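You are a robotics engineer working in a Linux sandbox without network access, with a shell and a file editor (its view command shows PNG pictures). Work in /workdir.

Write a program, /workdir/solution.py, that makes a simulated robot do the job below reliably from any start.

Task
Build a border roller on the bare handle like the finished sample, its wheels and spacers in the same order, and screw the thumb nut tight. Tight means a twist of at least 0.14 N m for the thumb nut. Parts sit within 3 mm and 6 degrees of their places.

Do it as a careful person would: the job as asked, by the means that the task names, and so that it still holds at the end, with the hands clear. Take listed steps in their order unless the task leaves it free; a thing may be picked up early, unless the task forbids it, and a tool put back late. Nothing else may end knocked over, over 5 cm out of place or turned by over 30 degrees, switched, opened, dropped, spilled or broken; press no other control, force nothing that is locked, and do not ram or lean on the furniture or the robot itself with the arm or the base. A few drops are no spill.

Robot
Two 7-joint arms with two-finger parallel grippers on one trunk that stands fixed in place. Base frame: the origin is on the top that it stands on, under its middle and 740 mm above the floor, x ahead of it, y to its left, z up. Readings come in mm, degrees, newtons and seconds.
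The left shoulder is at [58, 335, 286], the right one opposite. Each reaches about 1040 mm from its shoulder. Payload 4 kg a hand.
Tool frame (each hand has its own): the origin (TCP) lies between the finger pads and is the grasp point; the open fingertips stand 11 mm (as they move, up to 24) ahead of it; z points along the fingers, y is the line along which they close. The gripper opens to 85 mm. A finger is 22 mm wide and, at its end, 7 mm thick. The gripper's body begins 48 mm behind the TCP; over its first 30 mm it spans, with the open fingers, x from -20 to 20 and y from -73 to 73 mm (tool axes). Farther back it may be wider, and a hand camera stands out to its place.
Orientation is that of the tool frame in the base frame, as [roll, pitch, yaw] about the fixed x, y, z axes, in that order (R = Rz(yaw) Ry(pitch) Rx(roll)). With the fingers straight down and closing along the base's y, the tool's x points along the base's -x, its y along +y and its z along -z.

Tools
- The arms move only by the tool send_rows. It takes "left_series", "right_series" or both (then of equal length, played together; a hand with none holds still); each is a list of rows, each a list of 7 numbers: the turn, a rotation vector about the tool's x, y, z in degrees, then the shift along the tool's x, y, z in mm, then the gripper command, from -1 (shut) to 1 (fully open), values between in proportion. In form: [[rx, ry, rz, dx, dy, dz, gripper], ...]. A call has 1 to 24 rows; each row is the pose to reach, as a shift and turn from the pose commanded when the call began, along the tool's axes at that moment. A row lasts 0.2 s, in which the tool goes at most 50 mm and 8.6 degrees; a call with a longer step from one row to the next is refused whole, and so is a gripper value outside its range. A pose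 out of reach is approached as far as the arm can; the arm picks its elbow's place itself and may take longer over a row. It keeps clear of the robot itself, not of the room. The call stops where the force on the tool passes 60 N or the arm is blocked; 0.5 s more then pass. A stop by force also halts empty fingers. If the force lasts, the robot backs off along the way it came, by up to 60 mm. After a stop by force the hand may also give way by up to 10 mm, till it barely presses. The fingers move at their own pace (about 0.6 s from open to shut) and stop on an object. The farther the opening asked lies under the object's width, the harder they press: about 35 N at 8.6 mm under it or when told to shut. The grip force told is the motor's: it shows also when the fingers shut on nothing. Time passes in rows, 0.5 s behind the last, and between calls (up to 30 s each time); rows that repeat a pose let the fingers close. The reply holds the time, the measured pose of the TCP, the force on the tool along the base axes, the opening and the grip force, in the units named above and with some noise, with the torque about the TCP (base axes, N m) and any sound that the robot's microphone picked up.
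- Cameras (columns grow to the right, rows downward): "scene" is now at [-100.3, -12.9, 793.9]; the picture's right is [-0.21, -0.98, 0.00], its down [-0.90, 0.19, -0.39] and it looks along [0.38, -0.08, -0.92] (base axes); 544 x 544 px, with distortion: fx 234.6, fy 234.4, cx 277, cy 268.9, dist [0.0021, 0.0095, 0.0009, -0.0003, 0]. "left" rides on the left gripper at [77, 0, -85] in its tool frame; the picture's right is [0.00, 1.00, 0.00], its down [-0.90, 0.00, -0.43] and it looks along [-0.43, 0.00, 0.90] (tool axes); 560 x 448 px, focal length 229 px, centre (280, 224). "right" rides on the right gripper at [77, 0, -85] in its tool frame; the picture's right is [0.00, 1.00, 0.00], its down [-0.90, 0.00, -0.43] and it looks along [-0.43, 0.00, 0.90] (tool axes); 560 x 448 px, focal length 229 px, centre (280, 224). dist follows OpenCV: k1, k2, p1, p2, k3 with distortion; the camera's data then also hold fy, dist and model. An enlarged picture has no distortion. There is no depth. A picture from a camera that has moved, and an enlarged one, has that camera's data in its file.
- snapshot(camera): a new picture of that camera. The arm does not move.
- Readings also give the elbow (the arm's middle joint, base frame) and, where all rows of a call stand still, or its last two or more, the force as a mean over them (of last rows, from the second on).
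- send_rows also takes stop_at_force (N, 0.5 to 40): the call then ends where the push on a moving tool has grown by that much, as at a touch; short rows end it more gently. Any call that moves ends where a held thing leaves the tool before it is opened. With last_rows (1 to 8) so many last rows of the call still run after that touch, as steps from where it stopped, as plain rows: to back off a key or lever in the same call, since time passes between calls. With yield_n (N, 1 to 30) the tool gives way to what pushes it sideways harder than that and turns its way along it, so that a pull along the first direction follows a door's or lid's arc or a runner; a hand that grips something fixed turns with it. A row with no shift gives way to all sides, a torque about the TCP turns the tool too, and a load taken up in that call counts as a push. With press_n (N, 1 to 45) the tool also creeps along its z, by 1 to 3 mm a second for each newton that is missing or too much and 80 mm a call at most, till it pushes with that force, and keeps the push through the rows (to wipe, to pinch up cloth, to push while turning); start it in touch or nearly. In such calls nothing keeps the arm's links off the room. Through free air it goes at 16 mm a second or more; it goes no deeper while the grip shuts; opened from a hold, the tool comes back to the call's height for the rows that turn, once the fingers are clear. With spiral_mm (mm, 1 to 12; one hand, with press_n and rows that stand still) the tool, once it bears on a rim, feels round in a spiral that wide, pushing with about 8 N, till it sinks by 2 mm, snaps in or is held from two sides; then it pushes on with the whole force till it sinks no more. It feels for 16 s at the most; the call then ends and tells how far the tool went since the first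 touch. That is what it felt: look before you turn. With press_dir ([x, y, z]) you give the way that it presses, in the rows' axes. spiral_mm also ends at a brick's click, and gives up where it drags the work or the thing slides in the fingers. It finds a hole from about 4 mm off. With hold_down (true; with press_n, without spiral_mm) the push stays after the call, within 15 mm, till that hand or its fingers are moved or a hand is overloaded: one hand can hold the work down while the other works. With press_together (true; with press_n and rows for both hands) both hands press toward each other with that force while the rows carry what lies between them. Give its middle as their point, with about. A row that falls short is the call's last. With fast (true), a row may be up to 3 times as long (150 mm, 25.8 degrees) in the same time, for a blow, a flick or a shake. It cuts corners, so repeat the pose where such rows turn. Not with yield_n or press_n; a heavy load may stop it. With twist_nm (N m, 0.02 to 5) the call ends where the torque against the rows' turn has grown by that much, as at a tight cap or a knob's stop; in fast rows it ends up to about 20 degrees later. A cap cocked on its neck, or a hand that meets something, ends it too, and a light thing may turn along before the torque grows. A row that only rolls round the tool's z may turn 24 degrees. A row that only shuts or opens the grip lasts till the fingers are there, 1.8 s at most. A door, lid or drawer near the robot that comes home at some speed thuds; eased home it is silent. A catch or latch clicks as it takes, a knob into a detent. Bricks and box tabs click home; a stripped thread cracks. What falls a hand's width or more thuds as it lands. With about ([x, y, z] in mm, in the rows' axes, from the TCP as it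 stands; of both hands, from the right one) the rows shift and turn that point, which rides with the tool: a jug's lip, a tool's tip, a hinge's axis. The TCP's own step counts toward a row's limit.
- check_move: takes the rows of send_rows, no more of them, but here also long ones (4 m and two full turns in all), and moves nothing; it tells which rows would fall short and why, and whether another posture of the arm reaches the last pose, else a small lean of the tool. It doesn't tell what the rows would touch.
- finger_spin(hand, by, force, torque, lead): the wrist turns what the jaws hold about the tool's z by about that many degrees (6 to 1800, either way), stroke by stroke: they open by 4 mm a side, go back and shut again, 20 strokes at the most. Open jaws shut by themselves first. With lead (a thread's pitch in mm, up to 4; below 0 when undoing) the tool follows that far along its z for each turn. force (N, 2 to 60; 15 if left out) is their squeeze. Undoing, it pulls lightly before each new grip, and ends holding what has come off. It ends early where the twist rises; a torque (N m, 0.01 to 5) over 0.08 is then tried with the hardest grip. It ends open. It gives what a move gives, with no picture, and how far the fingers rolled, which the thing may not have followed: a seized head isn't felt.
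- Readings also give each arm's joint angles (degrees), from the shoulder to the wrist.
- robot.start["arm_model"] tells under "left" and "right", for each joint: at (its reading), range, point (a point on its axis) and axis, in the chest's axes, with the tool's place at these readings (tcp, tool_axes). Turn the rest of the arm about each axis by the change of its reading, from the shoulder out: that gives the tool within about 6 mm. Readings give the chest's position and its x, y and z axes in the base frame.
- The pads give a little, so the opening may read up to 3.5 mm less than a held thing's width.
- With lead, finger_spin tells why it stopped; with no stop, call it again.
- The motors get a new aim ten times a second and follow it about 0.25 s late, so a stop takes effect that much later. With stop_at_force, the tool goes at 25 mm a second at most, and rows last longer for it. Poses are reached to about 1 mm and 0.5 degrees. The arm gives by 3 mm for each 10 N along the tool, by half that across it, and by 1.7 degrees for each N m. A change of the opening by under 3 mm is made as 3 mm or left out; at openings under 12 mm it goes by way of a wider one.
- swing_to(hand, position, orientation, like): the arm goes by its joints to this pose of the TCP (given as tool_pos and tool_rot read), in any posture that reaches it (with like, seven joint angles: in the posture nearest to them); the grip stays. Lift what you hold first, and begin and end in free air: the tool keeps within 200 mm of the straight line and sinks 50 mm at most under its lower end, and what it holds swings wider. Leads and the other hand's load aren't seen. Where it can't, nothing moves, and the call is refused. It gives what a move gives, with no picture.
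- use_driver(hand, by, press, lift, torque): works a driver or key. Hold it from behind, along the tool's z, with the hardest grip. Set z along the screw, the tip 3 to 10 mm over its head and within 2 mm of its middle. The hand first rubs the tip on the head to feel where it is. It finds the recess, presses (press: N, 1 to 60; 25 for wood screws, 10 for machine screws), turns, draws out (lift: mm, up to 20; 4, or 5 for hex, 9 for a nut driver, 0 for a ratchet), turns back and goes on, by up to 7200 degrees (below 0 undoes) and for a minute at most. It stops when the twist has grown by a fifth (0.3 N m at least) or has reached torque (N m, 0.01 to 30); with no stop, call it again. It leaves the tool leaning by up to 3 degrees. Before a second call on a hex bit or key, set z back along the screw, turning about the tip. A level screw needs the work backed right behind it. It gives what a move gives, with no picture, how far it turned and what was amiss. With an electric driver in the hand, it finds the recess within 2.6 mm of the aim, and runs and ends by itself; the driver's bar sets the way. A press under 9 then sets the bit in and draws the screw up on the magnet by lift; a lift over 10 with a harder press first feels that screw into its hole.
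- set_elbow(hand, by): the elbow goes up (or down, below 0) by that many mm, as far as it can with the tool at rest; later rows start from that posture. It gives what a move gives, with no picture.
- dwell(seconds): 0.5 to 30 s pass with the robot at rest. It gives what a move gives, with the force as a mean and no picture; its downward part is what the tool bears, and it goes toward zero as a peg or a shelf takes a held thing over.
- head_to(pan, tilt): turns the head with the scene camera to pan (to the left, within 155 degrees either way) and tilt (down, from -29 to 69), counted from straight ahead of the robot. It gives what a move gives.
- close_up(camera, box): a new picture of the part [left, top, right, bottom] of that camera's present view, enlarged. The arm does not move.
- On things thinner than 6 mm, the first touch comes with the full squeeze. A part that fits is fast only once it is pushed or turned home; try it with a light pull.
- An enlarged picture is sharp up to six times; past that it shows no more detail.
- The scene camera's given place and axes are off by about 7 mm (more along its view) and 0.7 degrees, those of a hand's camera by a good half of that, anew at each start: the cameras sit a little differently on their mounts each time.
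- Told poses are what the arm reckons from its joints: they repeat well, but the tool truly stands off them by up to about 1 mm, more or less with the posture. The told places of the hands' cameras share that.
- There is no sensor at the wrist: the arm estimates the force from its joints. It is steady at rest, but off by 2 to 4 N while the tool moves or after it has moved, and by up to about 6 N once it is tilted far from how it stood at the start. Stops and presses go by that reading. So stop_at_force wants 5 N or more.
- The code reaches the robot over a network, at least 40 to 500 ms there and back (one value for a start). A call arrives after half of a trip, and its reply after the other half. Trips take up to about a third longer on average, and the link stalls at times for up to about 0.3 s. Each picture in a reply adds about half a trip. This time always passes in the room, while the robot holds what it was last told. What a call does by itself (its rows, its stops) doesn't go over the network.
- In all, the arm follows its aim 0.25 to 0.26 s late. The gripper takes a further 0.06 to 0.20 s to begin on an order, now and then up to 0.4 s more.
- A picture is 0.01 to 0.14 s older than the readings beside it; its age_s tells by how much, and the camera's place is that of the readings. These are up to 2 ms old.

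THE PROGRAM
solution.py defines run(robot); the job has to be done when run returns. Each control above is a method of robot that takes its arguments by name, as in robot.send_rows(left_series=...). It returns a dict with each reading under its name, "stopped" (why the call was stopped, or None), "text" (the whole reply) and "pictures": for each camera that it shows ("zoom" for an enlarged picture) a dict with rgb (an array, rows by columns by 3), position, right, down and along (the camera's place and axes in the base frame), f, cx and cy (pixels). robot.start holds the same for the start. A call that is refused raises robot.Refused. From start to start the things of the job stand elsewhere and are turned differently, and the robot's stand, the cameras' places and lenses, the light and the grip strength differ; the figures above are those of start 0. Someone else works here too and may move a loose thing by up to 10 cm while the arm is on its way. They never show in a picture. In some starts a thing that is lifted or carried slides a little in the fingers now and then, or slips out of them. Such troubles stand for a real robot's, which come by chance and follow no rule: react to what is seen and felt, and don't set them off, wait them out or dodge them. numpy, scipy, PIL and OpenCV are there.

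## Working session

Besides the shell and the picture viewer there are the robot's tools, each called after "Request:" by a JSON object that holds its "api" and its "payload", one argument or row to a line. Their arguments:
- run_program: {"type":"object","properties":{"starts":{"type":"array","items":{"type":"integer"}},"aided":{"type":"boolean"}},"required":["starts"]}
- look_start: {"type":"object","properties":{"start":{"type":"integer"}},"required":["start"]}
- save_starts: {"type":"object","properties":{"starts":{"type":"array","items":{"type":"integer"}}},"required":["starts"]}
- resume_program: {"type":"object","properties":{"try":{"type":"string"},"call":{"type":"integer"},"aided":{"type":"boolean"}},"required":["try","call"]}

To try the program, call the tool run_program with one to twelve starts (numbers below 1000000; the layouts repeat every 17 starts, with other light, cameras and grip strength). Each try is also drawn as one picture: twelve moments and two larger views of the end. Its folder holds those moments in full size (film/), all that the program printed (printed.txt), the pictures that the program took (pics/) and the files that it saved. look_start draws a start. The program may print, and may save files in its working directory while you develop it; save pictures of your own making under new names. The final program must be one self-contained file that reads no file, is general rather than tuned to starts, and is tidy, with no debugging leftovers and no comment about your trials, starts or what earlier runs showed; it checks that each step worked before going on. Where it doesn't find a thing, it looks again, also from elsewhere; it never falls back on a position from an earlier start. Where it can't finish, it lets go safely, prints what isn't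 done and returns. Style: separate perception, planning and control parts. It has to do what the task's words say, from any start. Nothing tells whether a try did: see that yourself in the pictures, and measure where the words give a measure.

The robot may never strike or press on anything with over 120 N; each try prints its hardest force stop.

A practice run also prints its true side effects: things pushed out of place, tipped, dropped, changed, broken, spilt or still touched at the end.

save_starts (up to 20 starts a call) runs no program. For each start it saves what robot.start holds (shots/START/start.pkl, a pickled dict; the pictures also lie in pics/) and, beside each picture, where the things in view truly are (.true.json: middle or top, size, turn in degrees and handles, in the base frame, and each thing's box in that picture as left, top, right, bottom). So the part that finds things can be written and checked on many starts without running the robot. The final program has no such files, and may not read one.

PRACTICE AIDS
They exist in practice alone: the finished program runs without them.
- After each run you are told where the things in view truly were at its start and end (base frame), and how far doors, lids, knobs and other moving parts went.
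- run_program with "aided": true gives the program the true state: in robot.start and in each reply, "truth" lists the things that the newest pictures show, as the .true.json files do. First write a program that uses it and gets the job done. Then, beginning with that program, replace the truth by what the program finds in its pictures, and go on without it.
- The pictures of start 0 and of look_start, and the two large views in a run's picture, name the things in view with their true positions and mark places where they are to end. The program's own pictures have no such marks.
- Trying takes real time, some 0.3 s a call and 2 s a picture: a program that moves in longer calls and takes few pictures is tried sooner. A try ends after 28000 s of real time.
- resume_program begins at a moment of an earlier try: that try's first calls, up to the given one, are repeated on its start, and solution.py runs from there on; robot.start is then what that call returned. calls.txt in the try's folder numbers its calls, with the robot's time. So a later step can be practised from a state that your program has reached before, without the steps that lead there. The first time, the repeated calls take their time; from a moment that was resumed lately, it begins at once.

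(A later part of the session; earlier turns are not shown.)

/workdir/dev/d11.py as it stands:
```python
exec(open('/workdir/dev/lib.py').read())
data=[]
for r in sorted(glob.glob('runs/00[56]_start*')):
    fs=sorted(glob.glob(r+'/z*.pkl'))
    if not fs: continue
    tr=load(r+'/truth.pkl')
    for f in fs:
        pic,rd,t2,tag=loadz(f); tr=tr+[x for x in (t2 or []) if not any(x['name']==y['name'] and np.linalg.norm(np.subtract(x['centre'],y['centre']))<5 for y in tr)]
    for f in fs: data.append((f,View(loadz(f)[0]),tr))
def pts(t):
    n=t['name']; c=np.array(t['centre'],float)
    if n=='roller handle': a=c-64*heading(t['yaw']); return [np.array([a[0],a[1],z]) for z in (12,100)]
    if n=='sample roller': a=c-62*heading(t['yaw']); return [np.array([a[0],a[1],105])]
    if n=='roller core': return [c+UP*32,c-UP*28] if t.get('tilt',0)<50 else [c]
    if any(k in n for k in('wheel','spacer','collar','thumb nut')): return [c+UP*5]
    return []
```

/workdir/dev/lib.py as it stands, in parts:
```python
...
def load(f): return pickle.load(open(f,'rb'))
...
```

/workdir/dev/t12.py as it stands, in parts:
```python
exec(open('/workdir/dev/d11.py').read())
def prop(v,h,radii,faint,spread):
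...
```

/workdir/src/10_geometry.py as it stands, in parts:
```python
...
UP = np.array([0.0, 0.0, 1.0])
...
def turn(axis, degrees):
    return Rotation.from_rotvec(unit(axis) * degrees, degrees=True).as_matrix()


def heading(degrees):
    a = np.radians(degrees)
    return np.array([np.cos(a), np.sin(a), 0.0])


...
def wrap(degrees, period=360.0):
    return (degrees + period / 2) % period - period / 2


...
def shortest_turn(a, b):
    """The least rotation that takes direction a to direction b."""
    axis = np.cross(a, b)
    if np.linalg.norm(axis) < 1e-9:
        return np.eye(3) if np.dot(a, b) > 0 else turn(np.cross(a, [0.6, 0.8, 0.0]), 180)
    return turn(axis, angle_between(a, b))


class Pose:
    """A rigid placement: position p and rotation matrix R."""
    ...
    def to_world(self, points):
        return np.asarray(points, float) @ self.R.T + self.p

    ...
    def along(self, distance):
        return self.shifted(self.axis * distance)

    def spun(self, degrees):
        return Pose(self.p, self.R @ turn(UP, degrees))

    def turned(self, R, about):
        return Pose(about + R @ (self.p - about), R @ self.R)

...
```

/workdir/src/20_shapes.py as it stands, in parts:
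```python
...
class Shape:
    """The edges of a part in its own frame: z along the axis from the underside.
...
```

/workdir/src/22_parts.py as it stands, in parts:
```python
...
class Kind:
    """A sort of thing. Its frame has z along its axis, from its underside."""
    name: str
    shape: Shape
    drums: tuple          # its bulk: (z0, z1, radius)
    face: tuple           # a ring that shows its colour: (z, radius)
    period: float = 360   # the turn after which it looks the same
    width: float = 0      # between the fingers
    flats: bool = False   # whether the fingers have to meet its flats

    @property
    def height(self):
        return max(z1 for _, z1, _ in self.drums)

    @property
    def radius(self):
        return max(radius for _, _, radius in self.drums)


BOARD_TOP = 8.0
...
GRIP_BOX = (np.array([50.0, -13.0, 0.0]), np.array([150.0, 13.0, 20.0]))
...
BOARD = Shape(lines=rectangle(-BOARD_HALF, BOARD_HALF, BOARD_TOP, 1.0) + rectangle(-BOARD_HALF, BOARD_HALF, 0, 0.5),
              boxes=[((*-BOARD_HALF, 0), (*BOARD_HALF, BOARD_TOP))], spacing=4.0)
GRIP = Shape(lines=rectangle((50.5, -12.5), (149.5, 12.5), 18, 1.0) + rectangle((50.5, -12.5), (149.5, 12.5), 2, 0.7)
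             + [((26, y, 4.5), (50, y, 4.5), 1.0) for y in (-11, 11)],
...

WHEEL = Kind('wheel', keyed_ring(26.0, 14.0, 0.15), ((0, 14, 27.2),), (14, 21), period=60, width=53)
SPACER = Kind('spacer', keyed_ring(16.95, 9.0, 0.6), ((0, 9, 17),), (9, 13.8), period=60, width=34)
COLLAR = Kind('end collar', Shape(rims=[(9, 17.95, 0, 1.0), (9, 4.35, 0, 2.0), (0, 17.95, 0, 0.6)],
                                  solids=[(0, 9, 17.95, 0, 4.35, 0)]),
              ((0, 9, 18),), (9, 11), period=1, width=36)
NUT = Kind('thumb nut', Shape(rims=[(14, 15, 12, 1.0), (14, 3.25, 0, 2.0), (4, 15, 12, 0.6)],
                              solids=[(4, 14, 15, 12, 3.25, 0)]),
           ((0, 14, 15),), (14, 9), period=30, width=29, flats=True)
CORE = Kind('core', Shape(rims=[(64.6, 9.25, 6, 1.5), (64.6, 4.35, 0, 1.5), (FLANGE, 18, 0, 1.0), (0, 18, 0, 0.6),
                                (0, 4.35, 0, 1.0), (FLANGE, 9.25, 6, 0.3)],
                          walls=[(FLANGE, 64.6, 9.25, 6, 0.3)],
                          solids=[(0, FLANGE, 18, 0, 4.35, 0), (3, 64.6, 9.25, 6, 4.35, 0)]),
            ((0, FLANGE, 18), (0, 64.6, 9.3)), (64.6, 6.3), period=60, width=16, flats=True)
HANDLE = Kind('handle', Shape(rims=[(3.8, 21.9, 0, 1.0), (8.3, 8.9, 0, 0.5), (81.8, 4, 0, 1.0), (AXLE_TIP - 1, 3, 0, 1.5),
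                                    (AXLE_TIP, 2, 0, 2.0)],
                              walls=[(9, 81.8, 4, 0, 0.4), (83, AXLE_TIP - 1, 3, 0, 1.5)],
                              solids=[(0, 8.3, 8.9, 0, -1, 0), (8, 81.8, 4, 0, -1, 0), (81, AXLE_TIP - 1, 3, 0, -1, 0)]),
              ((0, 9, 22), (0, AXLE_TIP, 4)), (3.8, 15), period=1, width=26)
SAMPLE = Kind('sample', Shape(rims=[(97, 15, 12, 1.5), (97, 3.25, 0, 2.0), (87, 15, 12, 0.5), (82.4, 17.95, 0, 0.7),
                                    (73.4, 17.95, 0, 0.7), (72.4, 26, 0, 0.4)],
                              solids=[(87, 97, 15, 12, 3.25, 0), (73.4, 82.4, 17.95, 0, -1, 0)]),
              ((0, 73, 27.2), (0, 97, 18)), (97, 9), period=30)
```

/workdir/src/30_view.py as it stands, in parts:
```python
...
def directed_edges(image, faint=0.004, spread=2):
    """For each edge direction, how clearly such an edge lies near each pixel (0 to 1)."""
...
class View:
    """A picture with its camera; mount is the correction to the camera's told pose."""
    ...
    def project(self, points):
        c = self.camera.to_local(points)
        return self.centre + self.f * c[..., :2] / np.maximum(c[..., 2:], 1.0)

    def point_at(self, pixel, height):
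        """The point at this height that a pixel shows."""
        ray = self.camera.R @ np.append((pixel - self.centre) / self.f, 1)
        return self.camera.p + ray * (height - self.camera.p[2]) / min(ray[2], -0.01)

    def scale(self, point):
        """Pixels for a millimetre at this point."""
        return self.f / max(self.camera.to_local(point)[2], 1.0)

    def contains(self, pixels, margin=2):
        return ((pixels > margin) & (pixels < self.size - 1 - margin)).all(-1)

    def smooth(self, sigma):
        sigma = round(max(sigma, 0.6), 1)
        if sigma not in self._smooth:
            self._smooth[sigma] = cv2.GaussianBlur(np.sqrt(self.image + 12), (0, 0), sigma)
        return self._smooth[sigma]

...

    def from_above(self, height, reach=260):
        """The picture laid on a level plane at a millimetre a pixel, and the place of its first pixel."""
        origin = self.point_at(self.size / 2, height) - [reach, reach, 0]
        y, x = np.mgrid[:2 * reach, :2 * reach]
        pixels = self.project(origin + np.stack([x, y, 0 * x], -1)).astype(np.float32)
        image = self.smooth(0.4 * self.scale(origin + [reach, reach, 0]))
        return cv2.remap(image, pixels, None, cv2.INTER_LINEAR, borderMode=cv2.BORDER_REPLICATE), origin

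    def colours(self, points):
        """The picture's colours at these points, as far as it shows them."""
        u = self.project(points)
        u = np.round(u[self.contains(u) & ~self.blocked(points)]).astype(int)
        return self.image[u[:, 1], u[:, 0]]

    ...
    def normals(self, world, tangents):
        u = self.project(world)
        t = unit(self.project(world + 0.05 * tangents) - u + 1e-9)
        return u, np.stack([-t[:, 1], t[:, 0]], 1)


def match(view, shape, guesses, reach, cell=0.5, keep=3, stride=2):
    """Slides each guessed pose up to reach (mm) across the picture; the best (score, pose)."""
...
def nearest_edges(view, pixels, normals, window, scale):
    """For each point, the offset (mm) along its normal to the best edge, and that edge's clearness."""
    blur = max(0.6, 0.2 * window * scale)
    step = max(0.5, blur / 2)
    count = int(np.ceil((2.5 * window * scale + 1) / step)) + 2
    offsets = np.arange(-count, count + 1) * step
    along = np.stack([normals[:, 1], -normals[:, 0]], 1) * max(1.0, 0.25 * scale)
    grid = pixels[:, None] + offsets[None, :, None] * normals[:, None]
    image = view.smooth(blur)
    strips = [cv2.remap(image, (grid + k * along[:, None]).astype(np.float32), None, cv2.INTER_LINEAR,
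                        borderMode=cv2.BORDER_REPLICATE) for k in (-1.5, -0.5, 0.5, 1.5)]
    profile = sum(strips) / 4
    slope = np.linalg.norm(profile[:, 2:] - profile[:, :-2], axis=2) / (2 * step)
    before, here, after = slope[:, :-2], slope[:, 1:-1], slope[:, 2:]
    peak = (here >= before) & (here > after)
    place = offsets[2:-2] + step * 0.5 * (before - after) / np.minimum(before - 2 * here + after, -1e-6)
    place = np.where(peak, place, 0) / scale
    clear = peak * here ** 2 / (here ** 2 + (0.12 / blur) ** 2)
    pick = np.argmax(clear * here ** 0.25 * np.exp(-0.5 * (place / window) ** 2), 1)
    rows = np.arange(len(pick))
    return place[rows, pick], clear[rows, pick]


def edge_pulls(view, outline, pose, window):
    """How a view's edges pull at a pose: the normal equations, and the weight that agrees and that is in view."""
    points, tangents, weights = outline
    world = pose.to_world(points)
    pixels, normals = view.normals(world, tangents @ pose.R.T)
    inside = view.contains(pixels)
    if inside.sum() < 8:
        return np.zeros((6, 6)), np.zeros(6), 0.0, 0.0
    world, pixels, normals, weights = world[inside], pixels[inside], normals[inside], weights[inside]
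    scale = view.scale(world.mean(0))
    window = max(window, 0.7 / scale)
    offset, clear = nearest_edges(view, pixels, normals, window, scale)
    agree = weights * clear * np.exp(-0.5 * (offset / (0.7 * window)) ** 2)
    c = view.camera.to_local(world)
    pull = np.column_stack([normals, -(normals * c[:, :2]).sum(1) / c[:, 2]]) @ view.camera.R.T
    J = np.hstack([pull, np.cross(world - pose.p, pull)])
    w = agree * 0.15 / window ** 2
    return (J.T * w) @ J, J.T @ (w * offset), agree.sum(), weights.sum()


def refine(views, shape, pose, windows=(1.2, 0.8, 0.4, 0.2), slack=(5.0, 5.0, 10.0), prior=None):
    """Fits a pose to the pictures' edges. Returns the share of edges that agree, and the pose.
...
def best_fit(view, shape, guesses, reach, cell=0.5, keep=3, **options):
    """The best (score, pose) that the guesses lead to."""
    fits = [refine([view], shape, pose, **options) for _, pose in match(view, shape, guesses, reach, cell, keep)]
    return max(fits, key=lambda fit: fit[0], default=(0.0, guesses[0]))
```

```bash
cd /workdir; python3 - <<'E'
s=open('src/22_parts.py').read()
old=s[s.index("GRIP = Shape("):s.index("WHEEL = Kind")]
s=s.replace(old,"\n")
open('src/22_parts.py','w').write(s)
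E
cat > src/32_things.py <<'E'
# ----------------------------------------------------------------------------
# Perception: finding things
# ----------------------------------------------------------------------------

GOOD_FIT = 0.5
RESTING = [np.eye(3)] + [turn(heading(a), tilt) for tilt in (15, 30) for a in range(0, 360, 45)]
LYING = [turn(UP, a) @ turn((0, 1, 0), 98) for a in range(0, 360, 6)]


@dataclass(eq=False)
class Thing:
    kind: Kind
    pose: Pose
    score: float = 1.0
    colour: np.ndarray = None

    @property
    def middle(self):
        return self.pose.along(self.kind.height / 2).p


def ring(z, radius, count=24):
    return np.array([radius * heading(a) + z * UP for a in np.linspace(0, 360, count, endpoint=False)])


def chroma(colour):
    return np.ptp(colour, axis=-1) / (np.max(colour, axis=-1) + 1.0)


def hue(colour):
    """In degrees from red."""
    r, g, b = np.moveaxis(colour, -1, 0)
    return np.degrees(np.arctan2(np.sqrt(3) * (g - b), 2 * r - g - b))


def face_colour(view, kind, pose):
    colours = view.colours(pose.to_world(ring(*kind.face)))
    return np.median(colours, 0) if len(colours) > 6 else None


def colour_suits(kind, colour):
    if colour is None:
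        return False
    if kind is WHEEL:
        return chroma(colour) > 0.2
    if kind in (NUT, SAMPLE):
        return chroma(colour) > 0.15 and abs(hue(colour) - 50) < 30
    if kind is SPACER:
        return colour.max() < 135 and np.ptp(colour) < 35
    return chroma(colour) < 0.4


def round_spots(view, height, radii, least=0.27, most=12):
    """Places on a level plane round which the picture shows a rim, the clearest first."""
    image, origin = view.from_above(height)
    maps = directed_edges(image, faint=0.03, spread=3)
    directions = range(4 * EDGE_BINS)
    rims = [sum(np.roll(maps[round(k / 2) % EDGE_BINS], np.round(-r * heading(k * 90 / EDGE_BINS)[:2]).astype(int), (1, 0))
                for k in directions) / len(directions) for r in radii]
    clear = cv2.GaussianBlur(np.max(rims, 0), (0, 0), 1)
    peaks = np.argwhere((clear == cv2.dilate(clear, np.ones((21, 21)))) & (clear > least))
    spots = [origin + [x, y, 0] for y, x in sorted(peaks, key=lambda peak: -clear[tuple(peak)])]
    return [spot for spot in spots if view.contains(view.project(spot), 12 * view.scale(spot))][:most]


def settled(view, kind, score, pose):
    """The same fit lying flat on the board or the table, if the picture agrees with that."""
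    if pose.tilt < 8:
        level = Pose(pose.along(kind.face[0]).p, shortest_turn(pose.axis, UP) @ pose.R).along(-kind.face[0])
        face = view.project(level.along(kind.face[0]).p)
        floors = [z for z in (0.0, BOARD_TOP) if abs(z - pose.p[2]) < 6]
        fits = [refine([view], kind.shape, Pose(view.point_at(face, z + kind.face[0]), level.R).along(-kind.face[0]),
                       slack=(5, 0.3, 0.1)) for z in floors]
        flat_score, flat = max(fits, key=lambda fit: fit[0], default=(0.0, None))
        if flat_score > score - 0.06:
            return flat_score, flat
    return score, pose


def locate(view, kind, guesses, reach):
    """The thing of this kind that the picture shows within reach (mm) of a guessed pose, or None."""
    halves = (0, kind.period / 2) if kind.period > 1 else (0,)
    rough = match(view, kind.shape, [pose.spun(a) for pose in guesses for a in halves], reach, cell=1.0, keep=3)
    if not rough or rough[0][0] < 0.3:
        return None
    fits = [best_fit(view, kind.shape, [pose.spun(a) for a in np.arange(0, kind.period, 6)], 2.0, keep=1)
            for score, pose in rough if score > 0.85 * rough[0][0]]
    score, pose = settled(view, kind, *max(fits, key=lambda fit: fit[0] - fit[1].tilt / 600))
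    colour = face_colour(view, kind, pose)
    return Thing(kind, pose, score, colour) if score > GOOD_FIT and colour_suits(kind, colour) else None


def resting_guesses(view, kind, spot):
    """Poses in which a thing could lie with its widest rim seen at this spot."""
    rim = max(kind.drums, key=lambda drum: drum[2])[1]
    attitudes = RESTING[:{HANDLE: 1, CORE: 9}.get(kind)]
    centre = view.point_at(view.project(spot), BOARD_TOP - 3 + rim)
    return [Pose(centre, R).along(-rim) for R in attitudes]


def brownness(view, points):
    u = view.project(points)
    inside = view.contains(u)
    u = np.round(np.where(inside[..., None], u, 0)).astype(int)
    colours = view.image[u[..., 1], u[..., 0]]
    return inside * np.where((abs(hue(colours) - 14) < 14) & (chroma(colours) > 0.25), 1.0, -1.0)


def with_grip(views, pose):
    """The pose of a handle turned so that its x runs along the brown grip, or None."""
    low, high = GRIP_BOX
    points = np.array(list(itertools.product(np.linspace(low[0] + 3, high[0] - 3, 16),
                                             np.linspace(low[1] + 1, high[1] - 1, 9), (4, high[2] - 3))))
    world = np.array([pose.spun(a).to_world(points) for a in range(360)])
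    share = sum(brownness(view, world).mean(1) for view in views)
    if share.max() < 0.2:
        return None
    offsets = np.arange(-12, 13)
    weights = np.maximum(share[(share.argmax() + offsets) % 360] - 0.6 * share.max(), 0)
    return pose.spun(share.argmax() + weights @ offsets / weights.sum())


def find_sample(views):
    """The finished roller, by its nut high up on a stack, or None."""
    found = []
    for view in views:
        for spot in round_spots(view, BOARD_TOP + SAMPLE.height, (15,), least=0.35, most=5):
            thing = locate(view, SAMPLE, [Pose(spot).along(-SAMPLE.height)], 5)
            pose = thing and with_grip(views, thing.pose)
            if pose:
                found.append(Thing(SAMPLE, pose, thing.score))
    return max(found, key=lambda thing: thing.score, default=None)


def covers(view, thing, spot):
    """Whether a known thing accounts for what the picture shows at this spot."""
    for z0, z1, radius in thing.kind.drums:
        for z in np.linspace(z0, z1, 6):
            centre = thing.pose.along(z).p
            if np.linalg.norm(view.point_at(view.project(spot), centre[2]) - centre) < radius + 3:
                return True
    return False


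def find_things(view, known):
    """The parts that lie in the picture, apart from the known things."""
    found = []
    for spot in round_spots(view, BOARD_TOP + 7, (14, 16, 18, 21, 24, 26)):
        if not any(covers(view, thing, spot) for thing in known + found):
            fits = [locate(view, kind, resting_guesses(view, kind, spot), 5) for kind in (HANDLE, CORE, *RINGS)]
            fits = [thing for thing in fits if thing]
            if fits:
                found.append(max(fits, key=lambda thing: thing.score + 0.15 * (thing.kind in (HANDLE, CORE))))
    return found


def find_lying_core(view):
    """The core on its side, or None."""
    pixels = itertools.product(*[np.linspace(0, size, 9)[1::2] for size in view.size])
    spots = [view.point_at(np.array(pixel), 17) for pixel in pixels]
    reach = 0.7 * np.linalg.norm(spots[5] - spots[9])
    rough = [match(view, CORE.shape, [Pose(spot, R).along(-20) for R in LYING], reach, cell=2.0, keep=1, stride=4)
             for spot in spots]
    rough = sorted(sum(rough, []), key=lambda fit: -fit[0])[:4]
    found = [locate(view, CORE, [pose.turned(turn(UP, a), pose.along(20).p) for a in range(-9, 10, 3)], 6)
             for _, pose in rough]
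    return max(filter(None, found), key=lambda thing: thing.score, default=None)


E
sed -i 's/^HANDLE = Kind/RINGS = (WHEEL, SPACER, COLLAR, NUT)\nHANDLE = Kind/' src/22_parts.py
cat > dev/t13.py <<'E'
exec(open('/workdir/dev/d11.py').read())
NM={'handle':'roller handle','core':'roller core','wheel':'pattern wheel','spacer':'spacer','end collar':'collar','thumb nut':'thumb nut'}
def report(things,tr):
    used=set(); out=[]
    for th in things:
        c=th.middle if th.kind is not HANDLE else th.pose.p+64*heading(th.pose.yaw)+UP*46
        cand=[(np.linalg.norm(c[:2]-t['centre'][:2]),i) for i,t in enumerate(tr) if NM[th.kind.name] in t['name']]
        d,i=min(cand,default=(999,-1))
        if d>15: out.append(f'FALSE {th.kind.name} {th.score:.2f} {c.round()} t{th.pose.tilt:.0f} {th.colour}')
        else:
            used.add(i); out.append(f'{th.kind.name[:6]} {th.score:.2f}'+(f' t{th.pose.tilt:.0f}/{tr[i]["tilt"]}' if abs(th.pose.tilt-tr[i]['tilt'])>3 else '')+(f' yaw{wrap(th.pose.yaw-tr[i]["yaw"]):.0f}' if th.kind is HANDLE else ''))
    out+=[f'MISS {t["name"]} t{t["tilt"]}' for i,t in enumerate(tr) if i not in used and any(n in t['name'] for n in NM.values())]
    return '; '.join(out)
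if __name__=='__main__':
  for r,g in itertools.groupby(data,key=lambda d:d[0].split('/')[1]):
    g=list(g); views=[d[1] for d in g]; tr=g[0][2]; t0=time.time()
    if sys.argv[1:] and r.split('start')[1] not in sys.argv[1:]: continue
    S=find_sample(views); t1=time.time()
    known=[S] if S else []
    for v in views: known+=find_things(v,known)
    t2=time.time()
    if not any(t.kind is CORE for t in known): known+=list(filter(None,[find_lying_core(v) for v in views]))
    for t in known:
        if t.kind is HANDLE: t.pose=with_grip(views,t.pose) or t.pose
    print(r,'S',S and (round(S.score,2),S.pose.p.round(),round(S.pose.yaw)),'time %.1f %.1f %.1f'%(t1-t0,t2-t1,time.time()-t2)); print('   ',report(known[1 if S else 0:],tr),flush=True)
E
(python3 dev/t13.py 1 0 10 13 14 16 > /tmp/a.txt 2>&1 & python3 dev/t13.py 3 4 5 7 8 9 > /tmp/b.txt 2>&1; wait); cat /tmp/a.txt /tmp/b.txt
```

```text
005_start1 S (0.78, array([442., 224.,  12.]), 45) time 4.5 18.9 0.2
    wheel 0.65; thumb  0.70 t14/0; FALSE core 0.51 [551. 108.  32.] t14 [77.5 77.  73. ]; handle 0.61 yaw-1; wheel 0.72; spacer 0.66; wheel 0.61; end co 0.72 t13/0; MISS roller core t98; MISS black spacer t0
006_start0 S (0.8, array([405., 187.,   5.]), 46) time 4.7 21.4 0.4
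    spacer 0.63; thumb  0.91 t6/0; wheel 0.68; handle 0.70 yaw-0; wheel 0.66; core 0.87; end co 0.90; wheel 0.64; spacer 0.74
006_start10 S (0.73, array([408., 190.,   8.]), 46) time 4.9 17.8 0.0
    spacer 0.60; wheel 0.55 t15/0; thumb  0.78; wheel 0.55; core 0.75; wheel 0.53; end co 0.77; spacer 0.58; MISS roller handle t4
006_start13 S (0.73, array([448., 218.,   8.]), 45) time 3.7 14.2 7.5
    spacer 0.72; thumb  0.72; wheel 0.64; wheel 0.63; handle 0.53 yaw0; end co 0.80; wheel 0.66; spacer 0.58; FALSE core 0.63 [548. 259.  14.] t96 [87.5 92.5 99.5]; FALSE core 0.57 [552. 297.  15.] t100 [189.  173.5 161.5]; FALSE core 0.54 [413. 157.  13.] t100 [72.  74.5 71. ]; FALSE core 0.55 [414. 159.  14.] t100 [73.  74.  74.5]; core 0.84
006_start14 S (0.73, array([442., 225.,   8.]), 45) time 3.5 12.8 0.0
    spacer 0.63 t10/0; wheel 0.58; thumb  0.73; wheel 0.54; spacer 0.64; core 0.78; wheel 0.58; end co 0.82; MISS roller handle t4
006_start16 S (0.72, array([440., 225.,   6.]), 45) time 2.6 11.0 0.2
    wheel 0.62 t9/0; thumb  0.83; spacer 0.63; handle 0.63 yaw0; wheel 0.61 t5/0; core 0.75; end co 0.76; wheel 0.52; spacer 0.56
006_start3 S (0.69, array([412., 188.,   3.]), 45) time 4.5 19.5 0.0
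    spacer 0.51; wheel 0.51; thumb  0.64; wheel 0.54; core 0.77; wheel 0.51; end co 0.73; spacer 0.52; MISS roller handle t0
006_start4 S (0.67, array([445., 220.,   8.]), 46) time 3.5 20.2 0.4
    spacer 0.57; thumb  0.72 t12/0; wheel 0.54; handle 0.52 yaw-0; wheel 0.55; core 0.76; wheel 0.52; end co 0.76 t11/0; spacer 0.66
006_start5 S (0.73, array([405., 182.,  12.]), 46) time 4.7 16.8 0.2
    spacer 0.60; wheel 0.59; core 0.80; wheel 0.64; thumb  0.76; handle 0.62 yaw0; wheel 0.60; FALSE core 0.52 [ 161. -120.   33.] t15 [23. 24. 25.]; end co 0.85; MISS black spacer t0
006_start7 S (0.66, array([441., 223.,   8.]), 46) time 3.7 15.5 0.2
    spacer 0.64; thumb  0.68; core 0.69; handle 0.60 yaw-1; end co 0.58 t17/0; spacer 0.66; MISS pink pattern wheel t0; MISS green pattern wheel t15; MISS yellow pattern wheel t0
006_start8 S (0.59, array([446., 209.,   8.]), 43) time 4.1 13.9 0.0
    thumb  0.67 t17/0; spacer 0.56 t9/0; wheel 0.52; core 0.69; end co 0.70 t11/0; spacer 0.51; wheel 0.56; MISS roller handle t5; MISS yellow pattern wheel t0
006_start9 S (0.61, array([447., 224.,   8.]), 46) time 3.5 12.0 0.0
    thumb  0.71; spacer 0.51; end co 0.70 t11/0; core 0.75; spacer 0.52 t9/0; MISS roller handle t3; MISS pink pattern wheel t0; MISS green pattern wheel t0; MISS yellow pattern wheel t0
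```

```bash
cd /workdir; python3 - <<'E'
s=open('src/30_view.py').read()
old=s[s.index("    along = np.stack([normals[:, 1]"):s.index("    pick = np.argmax(")]
new='''    spread = max(1.0, 0.25 * scale)
    along = np.stack([normals[:, 1], -normals[:, 0]], 1)[:, None] * spread
    grid = pixels[:, None] + offsets[None, :, None] * normals[:, None]
    strips = [cv2.remap(view.smooth(blur), (grid + k * along).astype(np.float32), None, cv2.INTER_LINEAR,
                        borderMode=cv2.BORDER_REPLICATE) for k in (-1.5, -0.5, 0.5, 1.5)]
    profile = sum(strips) / 4
    slope = np.linalg.norm(profile[:, 2:] - profile[:, :-2], axis=2) / (2 * step)
    askew = np.linalg.norm(strips[3] - strips[0], axis=2)[:, 2:-2] / (3 * spread)
    before, here, after = slope[:, :-2], slope[:, 1:-1], slope[:, 2:]
    peak = (here >= before) & (here > after)
    place = offsets[2:-2] + step * 0.5 * (before - after) / np.minimum(before - 2 * here + after, -1e-6)
    place = np.where(peak, place, 0) / scale
    clear = peak * here ** 2 / (here ** 2 + 4 * askew ** 2 + (0.14 / blur) ** 2)
'''
s=s.replace(old,new).replace("window = max(window, 0.7 / scale)","window = max(window, 1.6 / scale)")
open('src/30_view.py','w').write(s)
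E
(python3 dev/t13.py 1 0 10 13 14 16 > /tmp/a.txt 2>&1 & python3 dev/t13.py 3 4 5 7 8 9 > /tmp/b.txt 2>&1; wait); cat /tmp/a.txt /tmp/b.txt
```

```text
005_start1 S (0.76, array([443., 226.,   8.]), 45) time 2.3 10.3 5.7
    wheel 0.76; thumb  0.89 t14/0; spacer 0.79; handle 0.65 yaw-1; wheel 0.84; spacer 0.79; wheel 0.75; end co 0.90 t13/0; FALSE core 0.64 [532. 255.  15.] t98 [ 85.  92. 100.]; FALSE core 0.56 [412. 160.  13.] t100 [105.5 102.5  99.5]; FALSE core 0.56 [350.  57.  16.] t96 [81. 88. 96.]; core 0.87; FALSE core 0.53 [88. 42. 14.] t100 [123.5 111.5  91.5]
006_start0 S (0.82, array([405., 186.,   8.]), 46) time 3.1 10.5 0.1
    spacer 0.78; thumb  0.95 t4/0; wheel 0.81; handle 0.71 yaw-0; wheel 0.78; core 0.86; end co 0.94; wheel 0.79; spacer 0.81
006_start10 S (0.81, array([407., 190.,   8.]), 46) time 2.7 10.0 0.0
    spacer 0.70; wheel 0.76 t16/0; thumb  0.90; wheel 0.75; core 0.79; wheel 0.73; end co 0.85; spacer 0.73; MISS roller handle t4
006_start13 S (0.8, array([448., 218.,   8.]), 45) time 2.7 11.0 6.4
    spacer 0.79; thumb  0.89 t15/0; wheel 0.80; wheel 0.78; handle 0.56 yaw0; end co 0.92; wheel 0.78; spacer 0.72; FALSE core 0.64 [538. 249.  16.] t96 [ 95.  100.  107.5]; FALSE core 0.57 [552. 297.  14.] t100 [189.  173.5 161.5]; FALSE core 0.62 [412. 157.  13.] t99 [72.  73.  71.5]; FALSE core 0.58 [414. 159.  14.] t100 [73.5 75.  76.5]; core 0.85; FALSE core 0.50 [96. 38. 15.] t100 [221.5 198.  163. ]
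006_start14 S (0.8, array([442., 225.,   8.]), 45) time 3.1 12.0 0.0
    spacer 0.74; wheel 0.76; thumb  0.87 t14/0; wheel 0.74; spacer 0.74; core 0.81; wheel 0.72; end co 0.87; MISS roller handle t4
006_start16 S (0.77, array([440., 223.,   8.]), 45) time 2.5 15.0 0.3
    wheel 0.78; thumb  0.87; spacer 0.75; handle 0.59 yaw0; wheel 0.79; core 0.84; end co 0.85; wheel 0.73; spacer 0.71
006_start3 S (0.74, array([412., 189.,   0.]), 45) time 2.4 9.9 0.1
    spacer 0.67; wheel 0.70; thumb  0.80; wheel 0.72; core 0.75; handle 0.54 yaw-0; wheel 0.72; end co 0.86; spacer 0.74
006_start4 S (0.77, array([445., 220.,   8.]), 46) time 2.1 10.8 0.1
    spacer 0.73; thumb  0.87 t5/0; wheel 0.72; handle 0.58 yaw-0; wheel 0.72; core 0.80; wheel 0.72; end co 0.84; spacer 0.74
006_start5 S (0.74, array([405., 184.,   8.]), 46) time 3.0 9.4 0.1
    spacer 0.74; wheel 0.68; core 0.77; wheel 0.78; thumb  0.86; handle 0.60 yaw0; wheel 0.73; FALSE core 0.57 [ 161. -120.   33.] t16 [25. 26. 28.]; end co 0.84; MISS black spacer t0
006_start7 S (0.75, array([441., 223.,   8.]), 46) time 2.4 10.7 0.2
    spacer 0.76; wheel 0.70; thumb  0.81; core 0.80; handle 0.67 yaw-1; wheel 0.64; end co 0.81 t16/0; wheel 0.69; spacer 0.74
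006_start8 S (0.71, array([446., 209.,   8.]), 43) time 3.3 11.1 0.0
    thumb  0.86 t16/0; spacer 0.64; wheel 0.70; core 0.79; spacer 0.57; wheel 0.65; end co 0.80; wheel 0.70; MISS roller handle t5
006_start9 S (0.74, array([447., 224.,   8.]), 45) time 3.7 11.3 0.2
    wheel 0.67; thumb  0.81; spacer 0.65; end co 0.78; wheel 0.65; core 0.77; handle 0.58 yaw-0; spacer 0.63; wheel 0.70
```

```bash
cd /workdir; python3 - <<'E'
s=open('src/30_view.py').read()
old=s[s.index("    def from_above"):s.index("    def colours(self")]
new='''    def from_above(self, centre, reach, cell=1.0):
        """The level plane round a point as it would look from far above, at cell mm a pixel."""
        size, distance = int(2 * reach / cell), 1e5
        above = View({'position': centre + distance * UP, 'right': (1, 0, 0), 'down': (0, -1, 0), 'along': -UP,
                      'f': distance / cell, 'cx': size / 2, 'cy': size / 2, 'rgb': np.zeros((size, size, 3))})
        y, x = (np.mgrid[:size, :size] - above.centre[0]) * cell
        pixels = self.project(centre + np.stack([x, -y, 0 * x], -1)).astype(np.float32)
        image = cv2.GaussianBlur(self.image, (0, 0), 0.4 * cell * self.scale(centre))
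        above.image = cv2.remap(image, pixels, None, cv2.INTER_LINEAR, borderMode=cv2.BORDER_REPLICATE)
        return above

'''
s=s.replace(old,new)
open('src/30_view.py','w').write(s)
s=open('src/32_things.py').read()
s=s.replace('''    image, origin = view.from_above(height)
    maps = directed_edges(image, faint=0.03, spread=3)''','''    above = view.from_above(view.point_at(view.size / 2, height), 260)
    maps = directed_edges(above.smooth(0.6), faint=0.025, spread=3)''')
s=s.replace("spots = [origin + [x, y, 0] for y, x in sorted(peaks, key=lambda peak: -clear[tuple(peak)])]","spots = [above.point_at(peak[::-1], height) for peak in sorted(peaks, key=lambda peak: -clear[tuple(peak)])]")
s=s.replace('''def find_sample(views):''','''def find_board(view):
    """The parts board in a picture from the head, with its x pointing to the left, or None."""
    ahead = np.array([350.0, 0.0, BOARD_TOP])
    above = view.from_above(ahead, 600, cell=2.5)
    guesses = [Pose(ahead - BOARD_TOP * UP).spun(a) for a in np.arange(0, 180, 1.5)]
    score, pose = best_fit(above, BOARD, guesses, 220, cell=5, windows=(8, 4), slack=(20, 0.1, 0.1))
    return pose if score > 0.35 else None


def find_sample(views):''')
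old=s[s.index("def settled("):s.index("def locate(")]
new='''def settled(view, kind, score, pose):
    """The same fit lying flat on the board or the table, if the picture agrees with that."""
    if pose.tilt > 25 or pose.p[2] > 2.5 * BOARD_TOP:
        return score, pose
    height = max(kind.drums, key=lambda drum: drum[2])[1]
    rim, level = view.project(pose.along(height).p), shortest_turn(pose.axis, UP) @ pose.R
    fits = [refine([view], kind.shape, Pose(view.point_at(rim, floor + height), level).along(-height), slack=(5, 0.1, 0.1))
            for floor in (0.0, BOARD_TOP)]
    flat_score, flat = max(fits, key=lambda fit: fit[0])
    return (flat_score, flat) if flat_score > score - 0.03 else (score, pose)


'''
s=s.replace(old,new)
s=s.replace("if score > GOOD_FIT and colour_suits","if score > kind.least_fit and colour_suits").replace("GOOD_FIT = 0.5\n","")
s=s.replace('''RESTING = [np.eye(3)] + [turn(heading(a), tilt) for tilt in (15, 30) for a in range(0, 360, 45)]
''','')
s=s.replace('''    attitudes = RESTING[:{HANDLE: 1, CORE: 9}.get(kind)]
''','''    tilts = {HANDLE: (4,), CORE: (7, 14)}.get(kind, (15, 30))
    attitudes = [np.eye(3)] + [turn(heading(a), tilt) for tilt in tilts for a in range(0, 360, 45)]
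''')
s=s.replace('''    return chroma(colour) < 0.4
''','''    return chroma(colour) < 0.4 and (kind is HANDLE or colour.max() > 50)
''')
s=s.replace('''def find_things(view, known):
    """The parts that lie in the picture, apart from the known things."""
    found = []
    for spot in round_spots(view, BOARD_TOP + 7, (14, 16, 18, 21, 24, 26)):
        if not any(covers(view, thing, spot) for thing in known + found):
            fits = [locate(view, kind, resting_guesses(view, kind, spot), 5) for kind in (HANDLE, CORE, *RINGS)]
            fits = [thing for thing in fits if thing]
            if fits:
                found.append(max(fits, key=lambda thing: thing.score + 0.15 * (thing.kind in (HANDLE, CORE))))
    return found
''','''def identify(view, spot, views):
    """The thing whose rim the picture shows at this spot, or None."""
    handle = locate(view, HANDLE, resting_guesses(view, HANDLE, spot), 5)
    pose = handle and with_grip(views, handle.pose)
    fits = [locate(view, kind, resting_guesses(view, kind, spot), 5) for kind in (CORE, *RINGS)]
    fits.append(pose and Thing(HANDLE, pose, handle.score))
    return max(filter(None, fits), key=lambda thing: thing.score - thing.kind.least_fit, default=None)


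def find_things(views, known):
    """The parts that lie in the pictures, apart from the known things."""
    found = []
    for view in views:
        for spot in round_spots(view, BOARD_TOP + 7, (14, 16, 18, 21, 24, 26)):
            if not any(covers(view, thing, spot) for thing in known + found):
                found += filter(None, [identify(view, spot, views)])
    return found
''')
open('src/32_things.py','w').write(s)
s=open('src/22_parts.py').read()
s=s.replace("    flats: bool = False   # whether the fingers have to meet its flats\n","    flats: bool = False   # whether the fingers have to meet its flats\n    least_fit: float = 0.52    # the share of its edges that a picture has to show\n")
s=s.replace("period=1, width=36)","period=1, width=36, least_fit=0.65)").replace("width=29, flats=True)","width=29, flats=True, least_fit=0.62)").replace("width=16, flats=True)","width=16, flats=True, least_fit=0.6)").replace("period=1, width=26)","period=1, width=26, least_fit=0.38)")
open('src/22_parts.py','w').write(s)
s=open('dev/t13.py').read()
s=s.replace("    for v in views: known+=find_things(v,known)\n","    known+=find_things(views,known)\n")
s=s.replace("    for t in known:\n        if t.kind is HANDLE: t.pose=with_grip(views,t.pose) or t.pose\n","")
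open('dev/t13.py','w').write(s)
E
cat > dev/t14.py <<'E'
exec(open('/workdir/dev/lib.py').read())
for s in range(17):
    st=load(f'shots/{s}/start.pkl'); t0=time.time(); b=find_board(View(st['pictures']['scene']))
    B=[t for t in json.load(open(f'shots/{s}/pics/000_scene.true.json'))['things'] if t['name']=='roller parts board'][0]
    print(s,b and ((b.p-B['centre'])[:2].round(),round(b.yaw-B['yaw'],1)),round(time.time()-t0,1),end='; ')
E
(python3 dev/t13.py 1 0 10 13 14 16 > /tmp/a.txt 2>&1 & python3 dev/t13.py 3 4 5 7 8 9 > /tmp/b.txt 2>&1; wait); cat /tmp/a.txt /tmp/b.txt | cut -c1-260; python3 dev/t14.py
```

```text
005_start1 S (0.82, array([442., 225.,  11.]), 45) time 4.5 22.6 10.0
    wheel 0.81; thumb  0.89 t14/0; spacer 0.79; handle 0.65 yaw-1; wheel 0.84; spacer 0.79; wheel 0.75; end co 0.90 t13/0; FALSE core 0.64 [532. 255.  15.] t98 [ 85.  92. 100.]; core 0.87
006_start0 S (0.82, array([405., 186.,   8.]), 46) time 5.3 26.4 0.0
    spacer 0.78; thumb  0.96 t4/0; wheel 0.82; handle 0.71 yaw-0; wheel 0.78; core 0.86; end co 0.94; wheel 0.79; spacer 0.81
006_start10 S (0.81, array([407., 190.,   8.]), 46) time 4.9 25.0 0.0
    spacer 0.70; wheel 0.76; thumb  0.90; wheel 0.75; core 0.79; handle 0.65 yaw1; wheel 0.73; end co 0.84; spacer 0.73
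006_start13 S (0.79, array([448., 218.,   8.]), 45) time 5.8 21.7 13.2
    spacer 0.79; wheel 0.80; thumb  0.89 t15/0; wheel 0.78; handle 0.56 yaw0; end co 0.92; wheel 0.78; spacer 0.72; FALSE core 0.64 [538. 249.  16.] t96 [ 95.  100.  107.5]; FALSE core 0.62 [412. 157.  13.] t99 [72.  73.  71.5]; core 0.85
006_start14 S (0.8, array([442., 225.,   8.]), 45) time 4.1 23.8 0.0
    spacer 0.78 t9/0; wheel 0.76; thumb  0.88 t14/0; wheel 0.77; spacer 0.74; handle 0.69 yaw-0; core 0.81; wheel 0.73; end co 0.87
006_start16 S (0.76, array([440., 223.,   8.]), 45) time 3.2 23.1 0.0
    wheel 0.78; thumb  0.87; spacer 0.76; handle 0.63 yaw0; wheel 0.78; core 0.84; end co 0.85; wheel 0.76; spacer 0.71
006_start3 S (0.78, array([412., 187.,   5.]), 46) time 5.4 23.7 0.0
    spacer 0.68; wheel 0.70; thumb  0.80; wheel 0.72; core 0.80; handle 0.58 yaw0; wheel 0.72; end co 0.86; spacer 0.74
006_start4 S (0.77, array([445., 220.,   8.]), 46) time 3.7 22.9 0.0
    spacer 0.73; thumb  0.87 t5/0; wheel 0.72; handle 0.58 yaw-0; wheel 0.72; core 0.84; wheel 0.72; end co 0.87 t3/0; spacer 0.74
006_start5 S (0.79, array([405., 182.,  11.]), 46) time 4.5 22.2 0.0
    spacer 0.74; wheel 0.76; core 0.81; wheel 0.78; thumb  0.86; handle 0.60 yaw0; wheel 0.73; spacer 0.68; end co 0.84
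006_start7 S (0.76, array([441., 223.,   8.]), 46) time 3.6 21.8 0.0
    spacer 0.75; wheel 0.70; thumb  0.81; core 0.80; handle 0.67 yaw-1; wheel 0.68; end co 0.81 t16/0; wheel 0.70; spacer 0.74
006_start8 S (0.71, array([446., 209.,   8.]), 43) time 4.3 23.2 0.0
    thumb  0.86 t15/0; spacer 0.64; wheel 0.74; core 0.79; spacer 0.57; wheel 0.66; handle 0.55 yaw-1; end co 0.84 t3/0; wheel 0.70
006_start9 S (0.74, array([447., 225.,   8.]), 45) time 4.4 24.8 0.0
    wheel 0.67; thumb  0.81; spacer 0.65; end co 0.84 t3/0; wheel 0.69 t14/0; core 0.82; handle 0.58 yaw-0; spacer 0.63; wheel 0.70
0 (array([ 8., 17.]), -0.6) 0.5; 1 (array([1., 2.]), -0.3) 0.5; 2 (array([  1., -17.]), 0.6) 0.6; 3 (array([-2.,  3.]), 0.6) 0.5; 4 (array([4., 2.]), 0.3) 0.5; 5 (array([-0., -7.]), 0.0) 0.4; 6 (array([-3., -4.]), -0.1) 0.4; 7 (array([-7., -1.]), 0.7) 0.5; 8 (array([-19.,  -1.]), -0.1) 0.6; 9 (array([-15.,   3.]), -0.1) 0.5; 10 (array([17., -2.]), -0.3) 0.5; 11 (array([11., -7.]), -0.1) 0.5; 12 (array([-11., -12.]), -0.2) 0.5; 13 (array([ 8., -1.]), -0.2) 0.5; 14 (array([ -0., -11.]), -0.4) 0.5; 15 (array([-28., -19.]), 0.1) 0.5; 16 (array([ 1., -7.]), -0.6) 0.5; 
```

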